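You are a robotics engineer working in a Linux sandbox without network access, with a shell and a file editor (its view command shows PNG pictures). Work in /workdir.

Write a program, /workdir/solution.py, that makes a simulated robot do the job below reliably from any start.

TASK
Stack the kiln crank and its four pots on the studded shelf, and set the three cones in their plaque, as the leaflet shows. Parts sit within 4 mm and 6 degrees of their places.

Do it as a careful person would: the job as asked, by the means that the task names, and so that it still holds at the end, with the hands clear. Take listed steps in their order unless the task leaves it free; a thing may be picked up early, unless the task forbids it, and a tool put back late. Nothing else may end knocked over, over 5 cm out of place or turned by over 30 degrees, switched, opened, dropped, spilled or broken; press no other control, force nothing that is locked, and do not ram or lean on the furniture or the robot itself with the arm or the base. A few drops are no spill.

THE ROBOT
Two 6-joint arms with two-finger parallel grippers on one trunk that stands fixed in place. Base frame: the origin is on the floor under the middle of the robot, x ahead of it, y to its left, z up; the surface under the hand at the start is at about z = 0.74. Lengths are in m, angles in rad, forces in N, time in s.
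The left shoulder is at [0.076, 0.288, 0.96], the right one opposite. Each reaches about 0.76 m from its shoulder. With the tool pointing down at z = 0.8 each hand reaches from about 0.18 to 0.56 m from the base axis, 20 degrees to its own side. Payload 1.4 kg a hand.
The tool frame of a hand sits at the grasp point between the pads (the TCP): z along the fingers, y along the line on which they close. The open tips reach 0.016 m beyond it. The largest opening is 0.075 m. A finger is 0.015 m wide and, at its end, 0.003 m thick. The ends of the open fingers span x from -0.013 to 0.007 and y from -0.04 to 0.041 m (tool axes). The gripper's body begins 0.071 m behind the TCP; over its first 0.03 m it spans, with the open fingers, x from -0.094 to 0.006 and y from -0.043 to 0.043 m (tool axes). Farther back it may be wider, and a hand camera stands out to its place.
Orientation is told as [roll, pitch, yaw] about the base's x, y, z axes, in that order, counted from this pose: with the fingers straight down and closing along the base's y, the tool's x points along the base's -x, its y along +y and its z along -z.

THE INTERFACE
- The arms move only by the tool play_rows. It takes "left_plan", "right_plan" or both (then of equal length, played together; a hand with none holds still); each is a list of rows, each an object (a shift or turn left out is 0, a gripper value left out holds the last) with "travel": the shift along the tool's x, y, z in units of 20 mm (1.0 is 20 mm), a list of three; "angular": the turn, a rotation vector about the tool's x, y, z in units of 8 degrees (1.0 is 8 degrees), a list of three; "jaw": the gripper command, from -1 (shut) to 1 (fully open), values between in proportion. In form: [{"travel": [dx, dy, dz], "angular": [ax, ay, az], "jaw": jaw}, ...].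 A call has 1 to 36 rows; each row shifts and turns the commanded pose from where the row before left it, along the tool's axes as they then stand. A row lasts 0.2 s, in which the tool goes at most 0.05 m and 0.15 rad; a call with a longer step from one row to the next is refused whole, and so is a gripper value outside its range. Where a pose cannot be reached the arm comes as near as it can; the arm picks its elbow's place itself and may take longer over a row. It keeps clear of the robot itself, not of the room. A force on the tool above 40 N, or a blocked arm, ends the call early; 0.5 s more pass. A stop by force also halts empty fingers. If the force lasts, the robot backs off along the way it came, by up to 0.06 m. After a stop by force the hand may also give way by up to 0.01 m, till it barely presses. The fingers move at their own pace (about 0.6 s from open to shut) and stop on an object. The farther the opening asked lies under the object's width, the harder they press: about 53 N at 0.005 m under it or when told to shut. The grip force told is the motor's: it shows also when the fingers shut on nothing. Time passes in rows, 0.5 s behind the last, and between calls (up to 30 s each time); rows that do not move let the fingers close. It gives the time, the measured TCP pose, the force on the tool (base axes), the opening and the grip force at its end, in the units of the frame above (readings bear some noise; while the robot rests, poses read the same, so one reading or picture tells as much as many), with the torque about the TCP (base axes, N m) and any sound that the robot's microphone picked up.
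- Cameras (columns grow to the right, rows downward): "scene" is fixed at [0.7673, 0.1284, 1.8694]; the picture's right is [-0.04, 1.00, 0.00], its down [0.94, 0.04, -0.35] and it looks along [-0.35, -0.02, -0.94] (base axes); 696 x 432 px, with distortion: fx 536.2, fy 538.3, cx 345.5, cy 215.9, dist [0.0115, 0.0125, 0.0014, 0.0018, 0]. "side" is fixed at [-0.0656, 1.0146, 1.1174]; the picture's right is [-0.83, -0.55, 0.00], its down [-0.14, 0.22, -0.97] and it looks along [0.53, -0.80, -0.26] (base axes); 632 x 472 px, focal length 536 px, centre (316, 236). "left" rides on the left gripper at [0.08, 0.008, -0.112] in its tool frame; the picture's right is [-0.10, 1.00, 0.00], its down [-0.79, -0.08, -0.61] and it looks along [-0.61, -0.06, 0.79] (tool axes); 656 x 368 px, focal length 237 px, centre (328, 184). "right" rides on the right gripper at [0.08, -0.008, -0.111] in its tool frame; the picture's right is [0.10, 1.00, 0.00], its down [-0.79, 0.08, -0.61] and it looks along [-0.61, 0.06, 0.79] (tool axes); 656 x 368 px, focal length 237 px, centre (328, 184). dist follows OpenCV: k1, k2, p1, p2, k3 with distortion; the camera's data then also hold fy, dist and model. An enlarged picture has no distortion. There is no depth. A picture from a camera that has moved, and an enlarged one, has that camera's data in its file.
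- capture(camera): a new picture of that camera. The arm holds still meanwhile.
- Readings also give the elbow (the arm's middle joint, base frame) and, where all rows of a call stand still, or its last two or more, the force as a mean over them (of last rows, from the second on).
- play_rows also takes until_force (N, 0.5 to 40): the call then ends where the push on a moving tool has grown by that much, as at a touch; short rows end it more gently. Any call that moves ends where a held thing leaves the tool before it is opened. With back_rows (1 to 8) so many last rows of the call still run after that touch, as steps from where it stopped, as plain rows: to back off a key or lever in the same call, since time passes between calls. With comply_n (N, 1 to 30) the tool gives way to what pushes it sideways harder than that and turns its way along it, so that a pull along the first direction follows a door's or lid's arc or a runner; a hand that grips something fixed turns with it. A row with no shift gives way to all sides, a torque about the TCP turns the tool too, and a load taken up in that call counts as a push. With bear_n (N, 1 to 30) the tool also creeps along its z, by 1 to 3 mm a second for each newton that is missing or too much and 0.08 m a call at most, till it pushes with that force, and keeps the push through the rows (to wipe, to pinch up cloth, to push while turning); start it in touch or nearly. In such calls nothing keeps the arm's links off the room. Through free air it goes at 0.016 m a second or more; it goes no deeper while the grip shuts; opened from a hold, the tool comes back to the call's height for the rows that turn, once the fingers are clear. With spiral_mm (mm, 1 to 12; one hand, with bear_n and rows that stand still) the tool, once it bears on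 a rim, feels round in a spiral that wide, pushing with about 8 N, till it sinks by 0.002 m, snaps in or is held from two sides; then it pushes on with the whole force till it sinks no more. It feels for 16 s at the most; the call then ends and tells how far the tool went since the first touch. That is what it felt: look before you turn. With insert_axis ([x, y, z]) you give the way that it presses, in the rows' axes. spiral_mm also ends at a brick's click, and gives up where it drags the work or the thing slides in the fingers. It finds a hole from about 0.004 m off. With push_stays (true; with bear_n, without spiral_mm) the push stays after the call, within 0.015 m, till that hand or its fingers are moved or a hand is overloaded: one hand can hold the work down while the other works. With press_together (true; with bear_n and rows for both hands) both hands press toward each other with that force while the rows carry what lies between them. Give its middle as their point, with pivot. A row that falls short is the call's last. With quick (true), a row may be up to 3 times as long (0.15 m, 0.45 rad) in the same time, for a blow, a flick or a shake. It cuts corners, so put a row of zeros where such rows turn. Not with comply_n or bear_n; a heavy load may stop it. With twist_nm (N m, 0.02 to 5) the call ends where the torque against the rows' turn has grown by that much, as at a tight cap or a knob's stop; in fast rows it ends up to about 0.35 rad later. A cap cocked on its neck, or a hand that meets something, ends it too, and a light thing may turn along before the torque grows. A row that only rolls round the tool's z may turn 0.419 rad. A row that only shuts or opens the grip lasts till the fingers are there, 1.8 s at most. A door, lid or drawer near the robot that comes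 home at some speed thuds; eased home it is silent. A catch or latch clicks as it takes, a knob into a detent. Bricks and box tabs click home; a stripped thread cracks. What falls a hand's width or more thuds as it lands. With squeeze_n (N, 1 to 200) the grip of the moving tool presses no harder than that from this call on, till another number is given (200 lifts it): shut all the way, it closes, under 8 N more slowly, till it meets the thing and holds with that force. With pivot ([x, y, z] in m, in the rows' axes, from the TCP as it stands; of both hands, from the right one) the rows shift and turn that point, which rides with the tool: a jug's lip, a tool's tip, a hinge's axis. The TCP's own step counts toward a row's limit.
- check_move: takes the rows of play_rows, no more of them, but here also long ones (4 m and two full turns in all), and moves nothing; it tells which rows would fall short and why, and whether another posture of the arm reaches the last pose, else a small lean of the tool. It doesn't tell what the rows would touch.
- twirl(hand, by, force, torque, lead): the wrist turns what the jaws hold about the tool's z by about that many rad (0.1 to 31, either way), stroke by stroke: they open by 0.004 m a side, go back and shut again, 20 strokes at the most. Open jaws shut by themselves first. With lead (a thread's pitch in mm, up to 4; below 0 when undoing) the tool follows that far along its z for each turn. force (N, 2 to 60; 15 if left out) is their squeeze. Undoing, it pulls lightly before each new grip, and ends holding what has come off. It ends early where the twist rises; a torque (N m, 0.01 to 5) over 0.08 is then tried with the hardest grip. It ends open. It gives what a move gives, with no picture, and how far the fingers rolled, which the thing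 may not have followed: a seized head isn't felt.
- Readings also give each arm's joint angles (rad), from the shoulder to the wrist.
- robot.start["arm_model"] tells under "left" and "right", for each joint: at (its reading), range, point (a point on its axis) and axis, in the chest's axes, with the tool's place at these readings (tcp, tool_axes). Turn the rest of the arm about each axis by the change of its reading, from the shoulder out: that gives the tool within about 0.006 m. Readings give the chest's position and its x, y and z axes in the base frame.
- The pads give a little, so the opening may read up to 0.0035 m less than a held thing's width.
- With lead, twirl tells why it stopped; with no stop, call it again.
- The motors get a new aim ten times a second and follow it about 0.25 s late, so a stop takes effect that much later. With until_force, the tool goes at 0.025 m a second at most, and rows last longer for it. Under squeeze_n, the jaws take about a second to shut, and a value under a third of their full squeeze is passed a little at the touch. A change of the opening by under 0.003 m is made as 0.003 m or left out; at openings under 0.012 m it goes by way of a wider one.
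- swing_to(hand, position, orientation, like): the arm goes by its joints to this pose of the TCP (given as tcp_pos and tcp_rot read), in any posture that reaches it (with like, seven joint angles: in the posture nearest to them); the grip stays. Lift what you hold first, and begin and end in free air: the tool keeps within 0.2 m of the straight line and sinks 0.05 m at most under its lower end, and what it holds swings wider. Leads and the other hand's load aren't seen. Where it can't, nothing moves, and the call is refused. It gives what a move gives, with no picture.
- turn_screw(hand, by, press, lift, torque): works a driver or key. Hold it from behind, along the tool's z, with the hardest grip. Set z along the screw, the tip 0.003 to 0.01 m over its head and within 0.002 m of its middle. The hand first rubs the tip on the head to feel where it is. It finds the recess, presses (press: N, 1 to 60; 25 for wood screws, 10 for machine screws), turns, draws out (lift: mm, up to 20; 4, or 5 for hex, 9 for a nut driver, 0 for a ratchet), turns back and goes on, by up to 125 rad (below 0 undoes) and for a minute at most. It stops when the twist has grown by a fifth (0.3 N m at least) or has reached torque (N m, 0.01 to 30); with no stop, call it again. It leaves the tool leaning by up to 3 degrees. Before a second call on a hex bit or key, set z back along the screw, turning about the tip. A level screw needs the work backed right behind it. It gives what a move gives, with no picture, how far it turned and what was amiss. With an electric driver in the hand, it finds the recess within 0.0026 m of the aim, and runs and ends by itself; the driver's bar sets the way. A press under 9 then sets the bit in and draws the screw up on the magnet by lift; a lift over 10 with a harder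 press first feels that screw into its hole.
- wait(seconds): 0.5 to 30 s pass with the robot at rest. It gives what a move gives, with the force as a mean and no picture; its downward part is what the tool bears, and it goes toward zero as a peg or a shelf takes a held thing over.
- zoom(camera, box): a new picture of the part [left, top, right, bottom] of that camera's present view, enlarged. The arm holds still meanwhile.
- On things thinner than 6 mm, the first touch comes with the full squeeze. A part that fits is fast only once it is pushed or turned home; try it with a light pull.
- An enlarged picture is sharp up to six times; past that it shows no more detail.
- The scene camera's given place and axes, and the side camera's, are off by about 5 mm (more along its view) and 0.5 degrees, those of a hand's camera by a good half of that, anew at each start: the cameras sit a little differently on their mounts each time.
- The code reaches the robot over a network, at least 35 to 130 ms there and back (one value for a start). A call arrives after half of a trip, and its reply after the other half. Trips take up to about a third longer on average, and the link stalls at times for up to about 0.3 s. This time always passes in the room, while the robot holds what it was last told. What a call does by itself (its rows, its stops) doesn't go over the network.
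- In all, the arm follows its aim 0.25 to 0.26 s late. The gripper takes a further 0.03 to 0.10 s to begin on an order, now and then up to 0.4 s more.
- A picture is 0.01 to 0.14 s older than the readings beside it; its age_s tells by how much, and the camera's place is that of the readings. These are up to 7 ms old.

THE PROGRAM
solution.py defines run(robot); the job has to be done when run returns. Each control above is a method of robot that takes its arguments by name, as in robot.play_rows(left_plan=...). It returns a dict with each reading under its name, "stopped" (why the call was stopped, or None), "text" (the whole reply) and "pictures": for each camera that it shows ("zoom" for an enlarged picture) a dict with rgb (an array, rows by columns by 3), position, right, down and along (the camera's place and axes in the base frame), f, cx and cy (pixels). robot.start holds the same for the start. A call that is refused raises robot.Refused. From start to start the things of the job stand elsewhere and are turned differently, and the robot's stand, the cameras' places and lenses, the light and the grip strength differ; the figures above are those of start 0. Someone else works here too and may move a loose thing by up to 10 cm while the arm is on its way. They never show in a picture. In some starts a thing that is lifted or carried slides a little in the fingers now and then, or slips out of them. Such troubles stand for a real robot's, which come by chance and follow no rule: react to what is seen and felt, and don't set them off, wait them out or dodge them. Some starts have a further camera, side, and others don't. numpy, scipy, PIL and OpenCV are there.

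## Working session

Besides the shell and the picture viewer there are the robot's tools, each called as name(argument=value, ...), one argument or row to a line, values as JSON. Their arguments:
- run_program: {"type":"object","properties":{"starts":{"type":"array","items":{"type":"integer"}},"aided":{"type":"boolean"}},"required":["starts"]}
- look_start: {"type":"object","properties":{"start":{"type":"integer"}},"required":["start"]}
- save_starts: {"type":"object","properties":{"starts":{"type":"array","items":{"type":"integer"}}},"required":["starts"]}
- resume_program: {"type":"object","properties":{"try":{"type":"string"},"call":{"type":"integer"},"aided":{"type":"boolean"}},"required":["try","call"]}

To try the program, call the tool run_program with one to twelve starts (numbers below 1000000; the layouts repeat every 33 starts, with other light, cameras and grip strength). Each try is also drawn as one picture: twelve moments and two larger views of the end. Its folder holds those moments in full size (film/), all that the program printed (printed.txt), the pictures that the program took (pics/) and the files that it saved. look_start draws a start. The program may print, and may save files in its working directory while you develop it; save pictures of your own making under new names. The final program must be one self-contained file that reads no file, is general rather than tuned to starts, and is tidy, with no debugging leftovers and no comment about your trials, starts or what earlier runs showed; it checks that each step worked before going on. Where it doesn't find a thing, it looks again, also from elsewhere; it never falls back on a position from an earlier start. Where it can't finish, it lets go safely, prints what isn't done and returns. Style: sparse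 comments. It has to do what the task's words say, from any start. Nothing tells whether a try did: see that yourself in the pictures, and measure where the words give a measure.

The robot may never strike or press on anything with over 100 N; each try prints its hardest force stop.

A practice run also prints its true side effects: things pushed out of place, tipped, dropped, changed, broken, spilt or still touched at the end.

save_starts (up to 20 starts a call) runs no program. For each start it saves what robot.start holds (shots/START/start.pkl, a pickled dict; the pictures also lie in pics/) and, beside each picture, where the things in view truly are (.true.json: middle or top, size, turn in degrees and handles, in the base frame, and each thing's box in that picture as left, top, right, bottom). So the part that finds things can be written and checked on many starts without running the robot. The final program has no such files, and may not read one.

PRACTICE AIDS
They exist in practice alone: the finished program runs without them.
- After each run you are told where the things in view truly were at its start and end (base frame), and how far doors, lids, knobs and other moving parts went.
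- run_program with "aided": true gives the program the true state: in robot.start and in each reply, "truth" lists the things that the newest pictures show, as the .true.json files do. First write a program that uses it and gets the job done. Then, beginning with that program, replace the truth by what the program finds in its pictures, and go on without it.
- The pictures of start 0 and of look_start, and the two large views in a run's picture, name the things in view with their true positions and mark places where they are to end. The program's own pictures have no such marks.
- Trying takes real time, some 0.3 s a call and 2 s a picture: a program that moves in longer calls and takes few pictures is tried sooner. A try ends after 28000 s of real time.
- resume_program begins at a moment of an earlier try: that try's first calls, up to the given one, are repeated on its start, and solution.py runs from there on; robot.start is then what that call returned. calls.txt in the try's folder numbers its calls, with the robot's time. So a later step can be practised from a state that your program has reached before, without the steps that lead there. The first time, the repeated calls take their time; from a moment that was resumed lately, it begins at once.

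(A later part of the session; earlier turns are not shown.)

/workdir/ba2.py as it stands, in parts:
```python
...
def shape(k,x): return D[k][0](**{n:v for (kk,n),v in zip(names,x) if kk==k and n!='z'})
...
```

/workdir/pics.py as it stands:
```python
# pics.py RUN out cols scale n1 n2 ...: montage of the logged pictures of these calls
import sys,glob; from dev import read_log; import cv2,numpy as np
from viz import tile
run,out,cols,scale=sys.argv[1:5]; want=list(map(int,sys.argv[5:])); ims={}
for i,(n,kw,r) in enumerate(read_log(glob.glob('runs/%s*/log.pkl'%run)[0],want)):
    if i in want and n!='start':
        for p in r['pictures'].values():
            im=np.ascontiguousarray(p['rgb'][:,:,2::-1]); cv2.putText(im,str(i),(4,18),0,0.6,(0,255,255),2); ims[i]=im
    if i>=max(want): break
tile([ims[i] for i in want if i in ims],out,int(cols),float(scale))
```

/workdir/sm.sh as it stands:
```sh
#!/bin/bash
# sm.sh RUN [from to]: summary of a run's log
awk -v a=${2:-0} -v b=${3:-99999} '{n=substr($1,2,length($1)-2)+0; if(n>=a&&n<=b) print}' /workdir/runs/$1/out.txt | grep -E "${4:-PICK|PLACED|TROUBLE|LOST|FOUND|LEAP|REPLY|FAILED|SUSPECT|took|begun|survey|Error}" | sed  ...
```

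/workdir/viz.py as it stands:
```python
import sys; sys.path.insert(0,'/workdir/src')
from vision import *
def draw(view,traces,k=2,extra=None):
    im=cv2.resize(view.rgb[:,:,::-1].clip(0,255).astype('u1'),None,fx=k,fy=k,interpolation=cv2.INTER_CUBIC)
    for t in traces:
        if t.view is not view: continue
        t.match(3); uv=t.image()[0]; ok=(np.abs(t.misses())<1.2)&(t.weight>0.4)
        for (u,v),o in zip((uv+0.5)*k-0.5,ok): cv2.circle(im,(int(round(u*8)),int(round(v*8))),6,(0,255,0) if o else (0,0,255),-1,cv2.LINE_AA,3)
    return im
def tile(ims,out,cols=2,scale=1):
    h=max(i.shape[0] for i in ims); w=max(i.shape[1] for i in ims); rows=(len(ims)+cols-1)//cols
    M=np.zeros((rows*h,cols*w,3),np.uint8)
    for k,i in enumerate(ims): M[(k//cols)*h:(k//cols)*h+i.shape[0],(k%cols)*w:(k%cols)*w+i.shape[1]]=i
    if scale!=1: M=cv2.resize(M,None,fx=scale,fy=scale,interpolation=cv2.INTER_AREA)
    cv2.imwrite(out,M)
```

```bash
cd /workdir && ./sm.sh 015_start1 660 870 "." | cut -c1-150; ls runs/015_start1 runs/015_start1/film
```

```text
[660] look r [0.7 -0.4 -0.1 0.9 0. -0.5] 0.79/1165 yellow [1.3 0.3 0. 0. 0. 0. ] 0.69/370 3s
[660] PLACED yellow [2.2 0.8 0. ] vs shelf [-3.1 3. 202. ] yaw -0.0 t=1836
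[660] PICK red left [342.1 -205.2 740. ] -> [411.5 118.2 761.1] tilt 50 pt [0. -1.5 42. ] cost 0.5+0.0
[667] look l [-0.1 -0.3 -0.1 0.1 -0.3 0. ] 0.95/807 red [-1.2 1.5 0. 0. 0. -35. ] 0.93/326 7s
[668] shift miss [3.1 -1.6 3.6] [-8.2 -6.2 1.3] F [-1.4 1.2 0.6]
[669] shift miss [0. 0.6 0. ] [0.7 4.8 0.3] F [-0.3 -1. -0.6]
[669] settle [0. 0.6 0. ] in 1
[670] shift miss [0.6 -0. -0.3] [-3. 3.5 -0.3] F [2.4 -3.4 -0.8]
[672] look l [0.6 -0.6 -0.9 1. 0.8 -0. ] 0.90/1077 red [-0.1 1.1 0. 0. 0. -26.2] 0.97/307 5s
[673] shift miss [0.2 0.5 -0.4] [0.2 2.2 0.2] F [-1.2 -0.1 0.6]
[673] settle [0.2 0.5 -0.4] in 1
[674] grip 8.1 40.1
[675] shift miss [-0.3 -0.4 -0.1] [1.7 -0.5 2.1] F [0.6 -1.1 -0.7]
[677] LEAP red [1.3 -3.6 0.3] [-4.9 -1.7 0.3] 0.80->0.94/196
[677] look l [0.6 0.6 -0.1 0.3 0.1 0.1] 0.95/495 red [-0.3 -0.1 -0.1 -3.4 7.7 3.9] 0.94/196 4s
[680] look l [0.2 -0.4 -0.3 -1.6 -0.5 -1.3] 0.78/2953 red [-0.1 -0.2 0.1 -3.4 2.4 1.2] 0.92/156 7s
[681] shift miss [0.8 -1.9 1.6] [-3.2 -6.7 -1. ] F [-1.1 0.4 0.6]
[683] look l [-0.1 -0. -0.3 -0.6 -0.3 0.6] 0.79/2780 red [-0.2 -0.2 0.1 -3.9 3.6 2.9] 0.93/177 5s
[684] shift miss [0.5 -0.6 1.9] [-4.7 -8.4 -0.8] F [-0.3 0.5 -0.1]
[685] shift miss [-0.6 0. 0.3] [1.8 2.2 -1. ] F [0.6 -0.4 -0.4]
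[685] settle [-0.7 0.1 0.2] in 2
[686] shift miss [-1.1 0.2 -2. ] [4.3 6.6 -1.7] F [0.2 0.5 1.2]
[687] shift miss [-0.2 0.1 -0.4] [-0.1 3. -2.1] F [-1. 0.5 0.8]
[688] shift miss [-1.6 0.6 -2.2] [3.8 4.2 0.4] F [-1.1 0.7 3.7]
[688] release at [412.5 117.4 761.3] force [-1.1 0.7 3.7]
[690] shift miss [-2.4 -0.4 -0.8] [2.3 0.4 -0.9] F [0.1 -0.5 0. ]
[691] LEAP red [1. -1. 0.] [0. 0. -5.8] 0.87->0.93/56
[692] look l [0.2 -0.2 0.2 0.2 -0.6 -0.8] 0.81/2772 red [-0.9 0.7 0. 0. 0. -16.1] 0.94/236 8s
[692] PLACED red [-0. -0.2 0. ] vs shelf [-26.6 -99.8 21.1] yaw -6.7 t=1922
[692] PICK teal right [396. -104.2 745.1] -> [410. 90.3 761.1] tilt 20 pt [0. -1.5 42. ] cost 0.5+2.6
[699] look r [-0.5 -0.3 0.1 0.3 0.3 0.2] 0.93/942 teal [0.1 0.5 0. 0. 0. -6.6] 0.91/185 5s
[700] shift miss [-1.8 -2.1 -1. ] [-7.1 3.4 -1.9] F [-0.3 -0.9 -0.1]
[701] shift miss [1.6 -0.1 0.3] [-3.3 -2.5 -1.2] F [2.3 0.7 -0.4]
[701] settle [1.6 -0.1 0.3] in 1
[702] shift miss [-0.1 -1.1 -0.8] [-5.9 -0.5 -1.1] F [-2.6 -1. 1. ]
[704] look r [-0.3 -0.2 -0.1 -1.5 -0.7 -0.4] 0.72/983 teal [-0.5 -0.3 0. 0. 0. -1.5] 0.85/183 8s
[705] shift miss [-1.4 -0.3 0.8] [1.3 2.6 0.8] F [-2.4 -1.4 1. ]
[706] shift miss [0.8 -0. 0.3] [4.4 0.2 1.4] F [0.3 2.1 -0.5]
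[706] settle [0.8 -0. 0.3] in 2
[707] grip 7.8 34.2
[708] shift miss [-0.3 -1.8 -0.8] [-3.6 -3. -6.2] F [1.9 1.2 -1.2]
[710] look r [-0.4 -0.2 0.2 -0.6 0.2 0.9] 0.90/1124 teal [1.4 -0.7 1.4 -17.4 -30.5 -6.6] 0.91/127 9s
[713] look r [-0.6 -0.6 -0.1 0. -0.8 0.3] 0.80/2133 teal [1.5 0.1 1.3 0.4 -35.5 -5.2] 0.93/109 5s
[714] shift miss [-0.6 -0.4 1.4] [2.3 2.3 1.5] F [-3.3 -4.4 -0.1]
[716] look r [0.2 -0.9 -0.2 0.5 0.2 -0.4] 0.82/1955 teal [1.6 0. 1.2 -0.9 -39.8 -0.3] 0.93/117 4s
[717] shift miss [0.5 0.3 1.8] [-1.5 -0.7 -1.7] F [1. 0.4 0.9]
[718] shift miss [-1.6 -0.4 -2.6] [2.9 5.7 -0.4] F [-0.8 -0.3 -1.1]
[719] shift miss [0.4 0.2 0.2] [3.1 -3.4 -1.1] F [1.3 2.3 -0.2]
[719] settle [0.5 0.4 0.2] in 3
[720] shift miss [0.6 0.5 -3.5] [-0.1 0. -0.2] F [1.5 1. 2.6]
[721] shift miss [2.4 0.5 3.9] [4.8 -5.3 -1.3] F [-5. -4.4 0.1]
[723] look r [-0.3 0.6 0.4 0.5 -0.1 0.2] 0.72/1944 teal [1.4 0.1 1.2 -0.4 -32.7 -6.6] 0.95/119 5s
[724] shift miss [0.2 -1.1 -1.4] [-8.2 -0.1 1.5] F [1.5 2. -0.9]
[725] shift miss [-0.7 -0.9 -2.9] [-0.9 1.9 1.6] F [0.9 0.4 0.1]
[726] shift miss [-0.1 -0.5 -0.4] [-0.1 0.3 1.4] F [2.3 3.2 0.2]
[726] settle [-0.2 -0.5 -0.4] in 3
[727] shift miss [0.6 -0.3 -4.7] [-3.5 -0.9 2.4] F [-1.7 -1.8 1.6]
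[728] shift miss [-1.3 0.6 -0.5] [-2.5 -3.4 1.8] F [4. 3.1 -0.3]
[730] look r [0.2 -0.9 -0.7 -0.5 0.5 -0.2] 0.83/1957 teal [1.3 0.1 1.2 -0.1 -32.6 -2.3] 0.92/116 5s
[731] shift miss [1.1 1.5 2.2] [7.6 -3.4 -4.3] F [-0.8 -1.8 -0.6]
[732] shift miss [-1. -1.4 -0.4] [-2. 4.2 2.2] F [-3.5 -2.8 -0.8]
[733] shift miss [1.1 1.4 2.2] [3.2 0.8 -3.2] F [0.5 1.4 -0.5]
[734] shift miss [0.3 -0.2 -1.5] [-3.7 -0.7 -2.8] F [-0.6 -0.6 -0.2]
[735] shift miss [-0.6 -1.3 -1.5] [-7.1 2.7 2.2] F [0.3 0. 1.3]
[736] shift miss [0.1 0. 0.2] [0.3 0.2 2.7] F [0.3 0.8 -0.2]
[736] settle [0. 0. 0.2] in 6
[737] shift miss [0.3 0.3 -3.9] [-0.1 0.7 3.3] F [0.2 1.3 3.1]
[738] shift miss [2.4 0.6 4.6] [9.7 -8.7 -0.1] F [1.7 1.1 -1.1]
[740] look r [-0.4 0.2 -0.1 0.5 0.2 0.2] 0.80/1865 teal [1.2 0.1 1.2 0.1 -26.7 -7.3] 0.95/118 5s
[741] shift miss [-0.1 0.1 0.3] [-0.1 3. -1.9] F [1.5 1.6 -1. ]
[741] settle [-0.2 0.1 0.3] in 1
[742] shift miss [0.1 -0.1 -2.2] [-2.5 2.9 -2.3] F [-3.7 -3.9 -0.8]
[743] shift miss [0.2 -0.4 -1.9] [-2.4 4.3 -1.8] F [0.5 1.9 -0.4]
[745] look r [-0.2 0. 0. -0.4 -0. 0.2] 0.80/1984 teal [1.1 0.1 1.2 0.6 -26.6 -7.1] 0.92/119 6s
[746] shift miss [-0.8 0.2 -0.8] [-0.8 2.2 -0.4] F [-5. -4.3 0.1]
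[747] shift miss [-0.6 0.1 1. ] [1.5 0.4 -0.9] F [0.3 0.3 0.4]
[747] settle [-0.6 0.2 1. ] in 2
[748] shift miss [-0.1 0.3 -4.4] [-0.7 1.5 0.7] F [1.8 1.5 3.3]
[749] shift miss [0.2 -0.7 -0.2] [-2.1 -0.6 0.1] F [-0.8 -0.8 -0.3]
[751] look r [0.1 -0.4 -0.2 0.4 -0.2 -0. ] 0.78/2011 teal [1. 0.1 1.2 0.6 -24.2 -6.9] 0.93/111 6s
[752] shift miss [-0.1 -0.2 0.6] [-1.5 -4. 1.4] F [-0.3 -0.6 0.7]
[752] settle [0.1 -0.3 0.6] in 1
[753] shift miss [-0.2 0.2 -4.4] [-1.1 -0.7 1.4] F [0.8 2.7 3.2]
[753] TROUBLE the teal does not go home
[755] shift miss [-0.4 -1.4 -0.7] [0.3 4. -2.1] F [-4.7 -5.2 -2. ]
[758] look r [-0.2 0.6 0.3 0.7 -0.3 0.7] 0.80/2149 teal [1. 0.2 1.2 1.4 -22.8 -7.2] 0.95/106 5s
[759] shift miss [-0.3 0.7 0.1] [1.1 -1.7 1.7] F [-0.6 -1. -0.1]
[761] look r [-0.1 -0.2 -0.1 -0.1 -0. -0. ] 0.80/1973 teal [1. 0.1 1.2 0.6 -23.3 -5.6] 0.93/117 5s
[762] shift miss [-0.3 1. -0.9] [2.1 -1. 0.7] F [0.2 -0.2 1.1]
[763] shift miss [-0.2 0.8 -0.8] [3.1 -2.9 2.8] F [-2.3 -0.6 -0.5]
[764] shift miss [-0.4 -0.2 0.4] [-2.1 -0.7 -2.1] F [-4.2 -2.9 0. ]
[764] settle [-0.4 -0.3 0.4] in 3
[765] shift miss [-0. 0. 0.5] [4.5 -1.5 -3.1] F [0.4 -0.1 0.1]
[766] shift miss [-0.8 -0.6 -0.5] [0.9 1.2 -1.2] F [1.9 2. 3.2]
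[767] shift miss [-0.7 -0.5 -2.1] [-2.9 3.3 -1.4] F [0.7 1.1 1.7]
[767] release at [411.5 90.5 761.2] force [0.7 1.1 1.7]
[769] shift miss [-1.1 -1.6 -1.3] [-0.2 1.6 -1.6] F [5. 3.6 -0.8]
[771] look r [0.3 -0.7 -0.7 0.6 0.4 -0.3] 0.77/2185 teal [-0.5 -0. 0. 0. 0. -13.9] 0.35/198 11s
[771] PLACED teal [1.2 0. 0. ] vs shelf [0.8 -99. 21.1] yaw -0.5 t=2131
[771] PICK purple right [377.3 -134.7 745.1] -> [409.7 61.9 761.1] tilt 46 pt [0. -1.5 42. ] cost 0.7+1.0
[775] look r [-0. 0.4 0.4 0.4 0.8 2.2] 0.90/2393 purple [0.5 0.1 0. 0. 0. -6. ] 0.92/242 12s
[776] shift miss [1.7 -0.1 0.6] [6. -2.2 0.1] F [-0.6 0.2 -0.3]
[776] settle [1.7 -0.1 0.6] in 0
[777] shift miss [1.2 1.5 0.2] [-3. -2.5 2.2] F [0.2 1. 0.9]
[779] look r [0.1 -0. -0. 0.7 0.9 1.3] 0.86/2371 purple [-0.2 0.6 0. 0. 0. -0.8] 0.95/245 15s
[780] shift miss [-1.2 -0.1 0.4] [-6.8 -1.4 1.9] F [-0.8 -0.7 1.1]
[781] shift miss [-0.2 0.2 0.4] [-0.5 1.4 2.4] F [-0.1 0.5 -0.1]
[781] settle [-0.2 0.2 0.4] in 2
[782] grip 7.8 39.0
[783] shift miss [0.8 -1.6 -1.4] [1.2 -1.6 -2.9] F [-0.2 -0.6 -2.3]
[785] look r [0.2 0.3 -0.4 -1. -0.2 0.5] 0.87/1921 purple [0.2 0.4 0. 13.6 -2. 2.8] 0.99/181 9s
[788] look r [-0.5 0.1 -0.6 1.1 1. 0.2] 0.75/2794 purple [0. 0.4 0. 11.3 4.1 -0.4] 0.98/145 6s
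[789] shift miss [-0.4 0.6 1.3] [5.4 -0.8 -0.4] F [-0.1 0.1 -0.3]
[791] look r [-0. -0.5 0.1 1.5 -0.3 -0.5] 0.76/2801 purple [-0.2 0.3 0.2 11.6 6.8 1.4] 0.98/160 5s
[792] shift miss [0.3 0.1 2.4] [3.6 -3. -3.6] F [0.1 0.1 1.2]
[793] shift miss [0. 0.3 0.5] [3.2 -0.2 -4.2] F [0.7 1.3 -0.7]
[793] settle [0. 0.4 0.5] in 2
[794] shift miss [-0.3 0.4 -0.2] [-2.7 1.5 1.9] F [0.2 -0.1 0.5]
[795] shift miss [-0.6 0.2 0.2] [-1.9 2.4 3.5] F [-0.4 -2.7 1.6]
[796] shift miss [-1.4 -0.8 -2.3] [-3. 7.5 -3.6] F [0.8 1.9 0.3]
[796] release at [410.4 63.8 761.4] force [0.8 1.9 0.3]
[798] shift miss [-1.6 -1.1 0.8] [0.6 4.4 -2.3] F [0.3 -0.4 -1. ]
[799] LEAP purple [1.1 1. 0. ] [0. 0. 6.] 0.92->0.99/57
[800] look r [0.4 -0.9 -0.3 0.8 -1. -0.6] 0.73/2839 purple [-0.9 -1. 0. 0. 0. 22.2] 0.86/233 8s
[800] PLACED purple [-0.2 1.9 0. ] vs shelf [27.2 -98.9 21.1] yaw 7.2 t=2234
[800] PICK purple right [409.6 63.8 761.1] -> [409.1 63.6 761.1] tilt 50 pt [0. -1.5 42. ] cost 1.9+1.3
[804] look r [-0.4 0.3 -0. 1.7 0.1 0.5] 0.75/2788 purple [0.1 -0.1 0. 0. 0. -42.8] 0.95/246 8s
[805] shift miss [-2.8 2.2 0.5] [2.9 -0.7 -1.1] F [-0.2 0.4 1.3]
[806] shift miss [-0.4 0.4 -0.1] [0.3 -4.3 5. ] F [0.3 0.6 0.1]
[806] settle [-0.4 0.4 -0.1] in 1
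[807] shift miss [1.1 -0.1 -0.9] [-1. -1.8 4.3] F [-1.7 -1.4 1.1]
[809] look r [-0.5 -0.1 0.1 0.6 -0. 0.3] 0.71/2772 purple [-1. -0.6 0. 0. 0. -32.3] 0.68/248 9s
[810] shift miss [-0.5 -0.7 -0.6] [-0.9 -0.2 -2.9] F [0.8 0.8 0.8]
[810] settle [-0.5 -0.7 -0.6] in 1
[811] grip 7.8 23.7
[812] shift miss [0.4 0.5 0.8] [5.2 1. 0.9] F [0.3 -0.9 -1.6]
[814] look r [-0.5 -0. -0.5 0.8 0.5 1.2] 0.85/2744 purple [0.3 -0.1 0.6 -1.4 -2.5 1. ] 0.96/201 8s
[817] look r [0.8 -0.7 0.1 0.6 0.1 -0.3] 0.83/3068 purple [0.2 0. 0.6 2.5 -0.5 -0.4] 0.95/154 9s
[818] shift miss [0.4 1.1 3.2] [2.3 -4.6 2.9] F [-2. -1.4 -0.1]
[820] look r [-0.4 0.2 0.2 -0.1 -0.8 1.2] 0.82/2895 purple [0.2 0.1 0.6 4.6 0.9 -1.5] 0.94/178 8s
[821] shift miss [-0.3 -0.4 -0. ] [-4.3 -0.2 -0.2] F [0.4 -0.3 0.7]
[822] shift miss [0.2 0.7 0.4] [4.3 0.3 -0.2] F [-2. -3.4 -0.4]
[823] shift miss [-0.2 -0.4 -0.1] [-2.1 0.6 -0.8] F [0.2 -0.2 0.7]
[823] settle [-0.2 -0.5 -0.1] in 3
[824] shift miss [-0.8 -1. -4.2] [-7.6 6.2 0.8] F [-1.3 0.1 0.3]
[825] shift miss [-0.5 -1. -1.6] [-4.7 2.6 -0.3] F [0.4 0.2 -2.2]
[827] look r [-0.1 -0.5 -0.6 -2.3 1.4 -0.6] 0.76/2951 purple [0.1 0.2 0.6 9.1 2.9 -0.4] 0.94/173 8s
[828] shift miss [0.6 0.8 0. ] [1. -0.2 1. ] F [-0.1 0.8 0.7]
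[829] shift miss [0.1 0.2 -0.3] [1.2 0.1 -0.6] F [-1.4 0.4 0.1]
[829] settle [0.1 0.2 -0.3] in 2
[830] shift miss [-0.7 -0.1 -2.6] [-3.8 4.8 1.3] F [-1.7 -1.3 1.7]
[831] shift miss [0.8 1.2 1.6] [4.3 0.8 0.4] F [-0.2 -0.8 -0.2]
[833] look r [-0.2 0.4 0.1 0.9 -0.4 0.8] 0.76/2972 purple [0.1 0.3 0.6 10.9 4.1 -0.9] 0.94/173 10s
[834] shift miss [-1.1 -1.1 -2.3] [-4.1 0.3 2.5] F [-1.8 -2.2 0.3]
[835] shift miss [0.1 0.9 1.1] [1.2 -0.4 3.2] F [-0.6 -0.2 0. ]
[836] shift miss [-0.5 -0. 0.2] [2.2 0.5 3. ] F [0.6 -0.6 -0.4]
[836] settle [-0.5 0.1 0.2] in 3
[837] shift miss [-1.2 -1.9 -4.3] [-11. 8. -3.6] F [-0.8 -1. 0.6]
[838] shift miss [-0.3 -0.2 -0.3] [-1.4 1.3 -3.2] F [2.6 2.5 -2.1]
[840] look r [0. -0.2 -0.3 -0.2 0.5 -0.6] 0.75/2973 purple [0. 0.3 0.6 11.1 4.4 -1.2] 0.93/172 8s
[841] shift miss [-0.3 1.1 1. ] [-1.6 0.5 0.8] F [-1.4 -1.9 2. ]
[842] shift miss [-0.9 0.2 -0.2] [0.9 -1.6 0.7] F [-1. -2.2 -1. ]
[843] shift miss [-0.4 0.7 0.6] [2.3 -2.6 -0.4] F [0.1 0.6 -0.2]
[844] shift miss [-0.2 -0.1 0.2] [2.1 0.6 -1.5] F [-0.3 -0.7 0.2]
[844] settle [-0.2 -0. 0.2] in 4
[845] shift miss [-1.2 -1.5 -3.5] [-10.7 8.3 -1.2] F [-0.9 -1. 0. ]
[846] shift miss [-0.9 0.7 1.4] [-0.4 -0.4 1.4] F [1.2 0.9 -0.5]
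[848] look r [-0.4 0.5 0.1 0.7 -0. 0.2] 0.74/2953 purple [0. 0.3 0.6 10.6 4.1 -1.1] 0.94/176 8s
[849] shift miss [0.6 0.7 0.2] [-0. -3. 2.5] F [-1.5 -0.9 0.4]
[850] shift miss [-0.9 -0.9 -1.3] [-4.8 3.5 2. ] F [-0.4 -0.9 0.6]
[851] shift miss [1.1 1.7 1.5] [7. -3.6 -0.9] F [-0.7 0. -0.5]
[852] shift miss [-1.2 -1.4 -1.6] [-6.7 6.7 1.1] F [-0.4 -0.4 0.5]
[853] shift miss [2.3 1.2 2.3] [4.2 -8.4 -5.8] F [-0.9 -1. -0.4]
[854] shift miss [-0.4 -1.3 -1. ] [-5.9 1.1 0. ] F [0. -0.3 0.2]
[854] settle [-0.4 -1.5 -1. ] in 6
[855] shift miss [-0.9 -0.3 -3. ] [-3.1 8.1 0.6] F [-0.1 -0.9 1.4]
[856] shift miss [1.5 -0.9 0.3] [5.4 2.8 -1.8] F [0.2 -0.6 -1.7]
[858] look r [-0. 0. -0.2 0.6 0.5 -0.6] 0.75/3041 purple [0.1 0.3 0.6 10.5 3.8 0.4] 0.95/170 17s
[859] shift miss [0.1 -0. -1.4] [-0.4 3.7 -0.7] F [-1.4 -1.6 0.1]
[859] settle [-0. -0. -1.4] in 1
[860] shift miss [-0.9 -1.7 -3.9] [-9. 7.6 -0.8] F [-1.4 -0.5 1.1]
[860] TROUBLE the purple does not go home
[862] shift miss [0.1 -0.6 1.4] [1.8 -0.2 -1.4] F [0.3 0. -0.7]
[865] look r [-0.4 0.4 0.3 0.4 0.5 -0.1] 0.76/3120 purple [0.1 0.4 0.5 10.1 2.9 0.2] 0.96/157 13s
[866] shift miss [1.3 0.3 0.8] [2.3 -6.2 2. ] F [0.3 1.1 -0.2]
[868] look r [-0.3 -0. 0.1 -0. -0.1 -0.7] 0.74/2984 purple [0.1 0.3 0.6 11.1 4.1 -1. ] 0.94/174 12s
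[869] shift miss [0.9 0.7 -0. ] [-1.5 1.8 -1.3] F [-1.9 -2.6 1.4]
[870] shift miss [0.6 0.2 1.2] [-0.6 0.6 -2.5] F [-1.3 -1.1 -0.3]
[870] settle [0.6 0.2 1.2] in 2
runs/015_start1:
calls.txt
film
film.png
log.pkl
out.txt
pics
printed.txt
snap
solution.py

runs/015_start1/film:
00_0s.png
01_62s.png
02_131s.png
03_199s.png
04_288s.png
05_458s.png
06_640s.png
07_1005s.png
08_1177s.png
09_1374s.png
10_1692s.png
11_1931s.png
```

```bash
cd /workdir && python pics.py 015_start1 tmp/a.png 3 0.8 682 683 691 692 715 716 770 771 790 791 799 800 && echo ok
```

```text
ok
```

View /workdir/tmp/a.png

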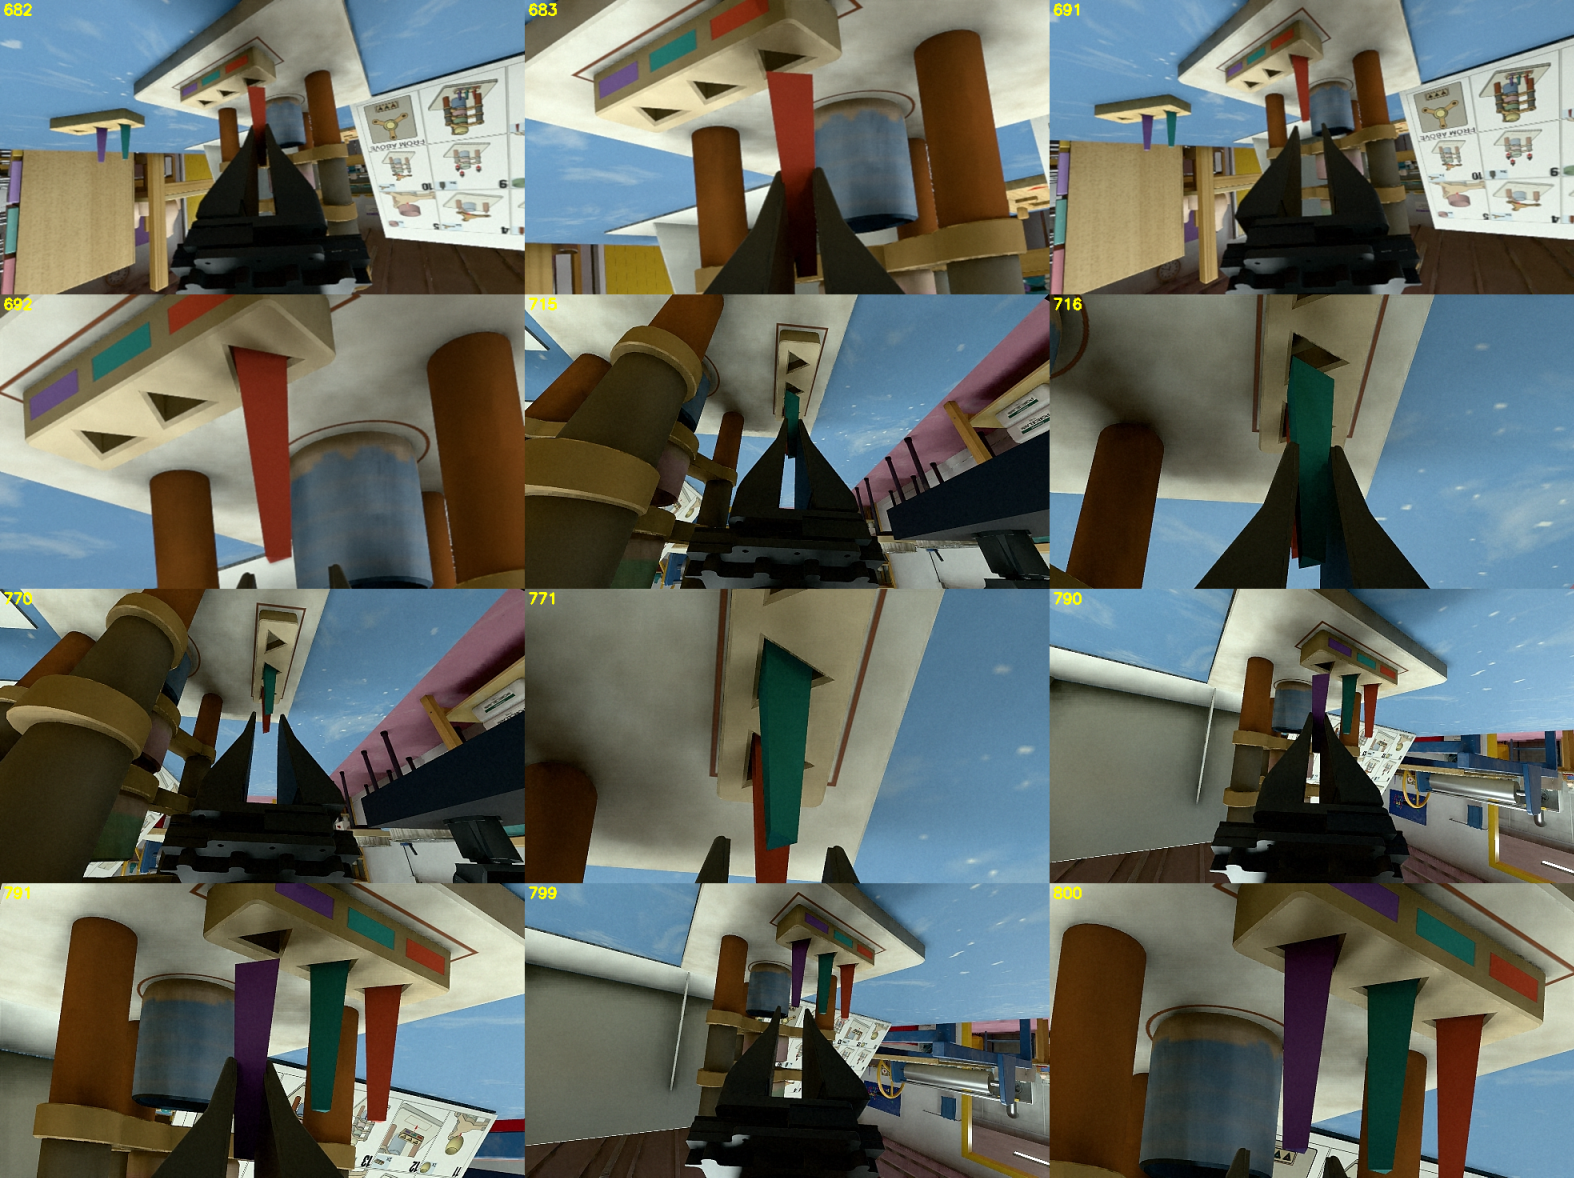

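```bash
cd /workdir && cat keep.py viz.py && ls runs/015_start1/snap | tr '\n' ' ' && (python dev.py 015_start1 771 800 -v | grep -v shift | cut -c1-150); ls tmp/v7* tmp/v8*
```

```text
from numfit import *
run=sys.argv[1]; K={}
for a,b in zip(sys.argv[2::2],sys.argv[3::2]): K.update(looks(run,int(a),int(b)))
out={}
for n,(V,B,tool,held,w) in K.items():
    out[n]=([(v.rgb.astype('u1'),v.f,v.centre+0.5,v.eye.p,v.eye.R) for v in V],[(b.kind,b.p,b.R) for b in B if b.kind!='gripper'],tool,held,w)
pickle.dump(out,open('tmp/keep_%s.pkl'%run,'wb')); print(sorted(out))
import sys; sys.path.insert(0,'/workdir/src')
from vision import *
def draw(view,traces,k=2,extra=None):
    im=cv2.resize(view.rgb[:,:,::-1].clip(0,255).astype('u1'),None,fx=k,fy=k,interpolation=cv2.INTER_CUBIC)
    for t in traces:
        if t.view is not view: continue
        t.match(3); uv=t.image()[0]; ok=(np.abs(t.misses())<1.2)&(t.weight>0.4)
        for (u,v),o in zip((uv+0.5)*k-0.5,ok): cv2.circle(im,(int(round(u*8)),int(round(v*8))),6,(0,255,0) if o else (0,0,255),-1,cv2.LINE_AA,3)
    return im
def tile(ims,out,cols=2,scale=1):
    h=max(i.shape[0] for i in ims); w=max(i.shape[1] for i in ims); rows=(len(ims)+cols-1)//cols
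    M=np.zeros((rows*h,cols*w,3),np.uint8)
    for k,i in enumerate(ims): M[(k//cols)*h:(k//cols)*h+i.shape[0],(k%cols)*w:(k%cols)*w+i.shape[1]]=i
    if scale!=1: M=cv2.resize(M,None,fx=scale,fy=scale,interpolation=cv2.INTER_AREA)
    cv2.imwrite(out,M)
0028.pkl 0040.pkl 0061.pkl 0076.pkl 0089.pkl 0102.pkl 0116.pkl 0132.pkl 0154.pkl 0167.pkl 0181.pkl 0196.pkl 0210.pkl 0226.pkl 0239.pkl 0255.pkl 0272.pkl 0288.pkl 0303.pkl 0319.pkl 0336.pkl 0351.pkl 0368.pkl 0384.pkl 0398.pkl 0414.pkl 0430.pkl 0446.pkl 0460.pkl 0473.pkl 0487.pkl 0500.pkl 0514.pkl 0530.pkl 0543.pkl 0547.pkl 0566.pkl 0581.pkl 0597.pkl 0630.pkl 0645.pkl 0660.pkl 0677.pkl 0692.pkl 0710.pkl 0755.pkl 0771.pkl 0785.pkl 0800.pkl 0814.pkl 0862.pkl 0914.pkl 0958.pkl 0992.pkl 1008.pkl 1031.pkl 1040.pkl [771] PICK purple right [ 377.3 -134.7  745.1] -> [409.7  61.9 761.1] tilt 46 pt [ 0.  -1.5 42. ] cost 0.7+1.0
[775]   look r [-0.   0.4  0.4  0.4  0.8  2.2] 0.90/2393  purple [ 0.5  0.1  0.   0.   0.  -6. ] 0.92/242  4s
[776]   settle [ 1.7 -0.1  0.6] in 0
[779]   look r [ 0.1 -0.  -0.   0.7  0.9  1.3] 0.86/2371  purple [-0.2  0.6  0.   0.   0.  -0.8] 0.95/245  4s
[781]   settle [-0.2  0.2  0.4] in 2
[782]   grip 7.8 39.0
[785]   look r [ 0.2  0.3 -0.4 -1.  -0.2  0.5] 0.87/1921  purple [ 0.2  0.4  0.  13.6 -2.   2.8] 0.99/181  3s
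[788]   look r [-0.5  0.1 -0.6  1.1  1.   0.2] 0.75/2794  purple [ 0.   0.4  0.  11.3  4.1 -0.4] 0.98/145  2s
[791]   look r [-0.  -0.5  0.1  1.5 -0.3 -0.5] 0.76/2801  purple [-0.2  0.3  0.2 11.6  6.8  1.4] 0.98/160  2s
[793]   settle [0.  0.4 0.5] in 2
[796]   release at [410.4  63.8 761.4] force [0.8 1.9 0.3]
[799]   LEAP purple [1.1 1.  0. ] [0. 0. 6.] 0.92->0.99/57
[800]   look r [ 0.4 -0.9 -0.3  0.8 -1.  -0.6] 0.73/2839  purple [-0.9 -1.   0.   0.   0.  22.2] 0.86/233  3s
[800] PLACED purple [-0.2  1.9  0. ] vs shelf [ 27.2 -98.9  21.1] yaw 7.2 t=19
[800] PICK purple right [409.6  63.8 761.1] -> [409.1  63.6 761.1] tilt 50 pt [ 0.  -1.5 42. ] cost 1.9+1.3
[801] END of replay play_rows play_rows
tmp/v775.png
tmp/v779.png
tmp/v785.png
tmp/v788.png
tmp/v791.png
tmp/v800.png
```

View /workdir/tmp/v800.png

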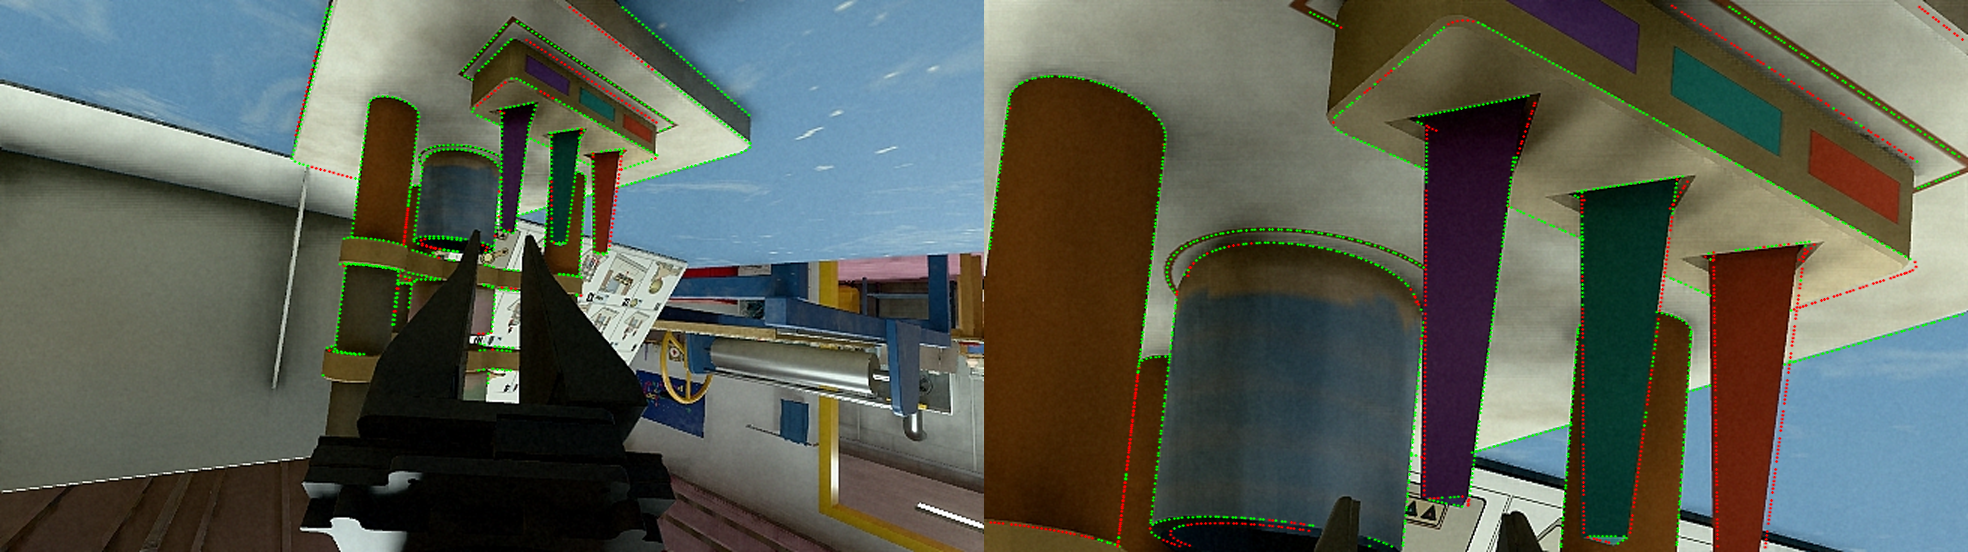

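```bash
cd /workdir && (python dev.py 015_start1 814 842 -v | grep -v shift | cut -c1-150) && (python dev.py 015_start1 710 732 -v | grep -v shift | cut -c1-150) && python - <<'E'
import cv2,numpy as np
ims=[cv2.imread('/workdir/tmp/v%d.png'%n) for n in (820,840,716,730)]
ims=[i[:,i.shape[1]//2:] for i in ims]
cv2.imwrite('/workdir/tmp/a.png',np.vstack([np.hstack(ims[:2]),np.hstack(ims[2:])]))
E
```

```text
[817]   look r [ 0.8 -0.7  0.1  0.6  0.1 -0.3] 0.83/3068  purple [ 0.2  0.   0.6  2.5 -0.5 -0.4] 0.95/154  3s
[820]   look r [-0.4  0.2  0.2 -0.1 -0.8  1.2] 0.82/2895  purple [ 0.2  0.1  0.6  4.6  0.9 -1.5] 0.94/178  3s
[823]   settle [-0.2 -0.5 -0.1] in 3
[827]   look r [-0.1 -0.5 -0.6 -2.3  1.4 -0.6] 0.76/2951  purple [ 0.1  0.2  0.6  9.1  2.9 -0.4] 0.94/173  3s
[829]   settle [ 0.1  0.2 -0.3] in 2
[833]   look r [-0.2  0.4  0.1  0.9 -0.4  0.8] 0.76/2972  purple [ 0.1  0.3  0.6 10.9  4.1 -0.9] 0.94/173  3s
[836]   settle [-0.5  0.1  0.2] in 3
[840]   look r [ 0.  -0.2 -0.3 -0.2  0.5 -0.6] 0.75/2973  purple [ 0.   0.3  0.6 11.1  4.4 -1.2] 0.93/172  4s
[843] END of replay play_rows play_rows
[713]   look r [-0.6 -0.6 -0.1  0.  -0.8  0.3] 0.80/2133  teal [  1.5   0.1   1.3   0.4 -35.5  -5.2] 0.93/109  2s
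[716]   look r [ 0.2 -0.9 -0.2  0.5  0.2 -0.4] 0.82/1955  teal [  1.6   0.    1.2  -0.9 -39.8  -0.3] 0.93/117  2s
[719]   settle [0.5 0.4 0.2] in 3
[723]   look r [-0.3  0.6  0.4  0.5 -0.1  0.2] 0.72/1944  teal [  1.4   0.1   1.2  -0.4 -32.7  -6.6] 0.95/119  1s
[726]   settle [-0.2 -0.5 -0.4] in 3
[730]   look r [ 0.2 -0.9 -0.7 -0.5  0.5 -0.2] 0.83/1957  teal [  1.3   0.1   1.2  -0.1 -32.6  -2.3] 0.92/116  1s
[733] END of replay play_rows play_rows
```

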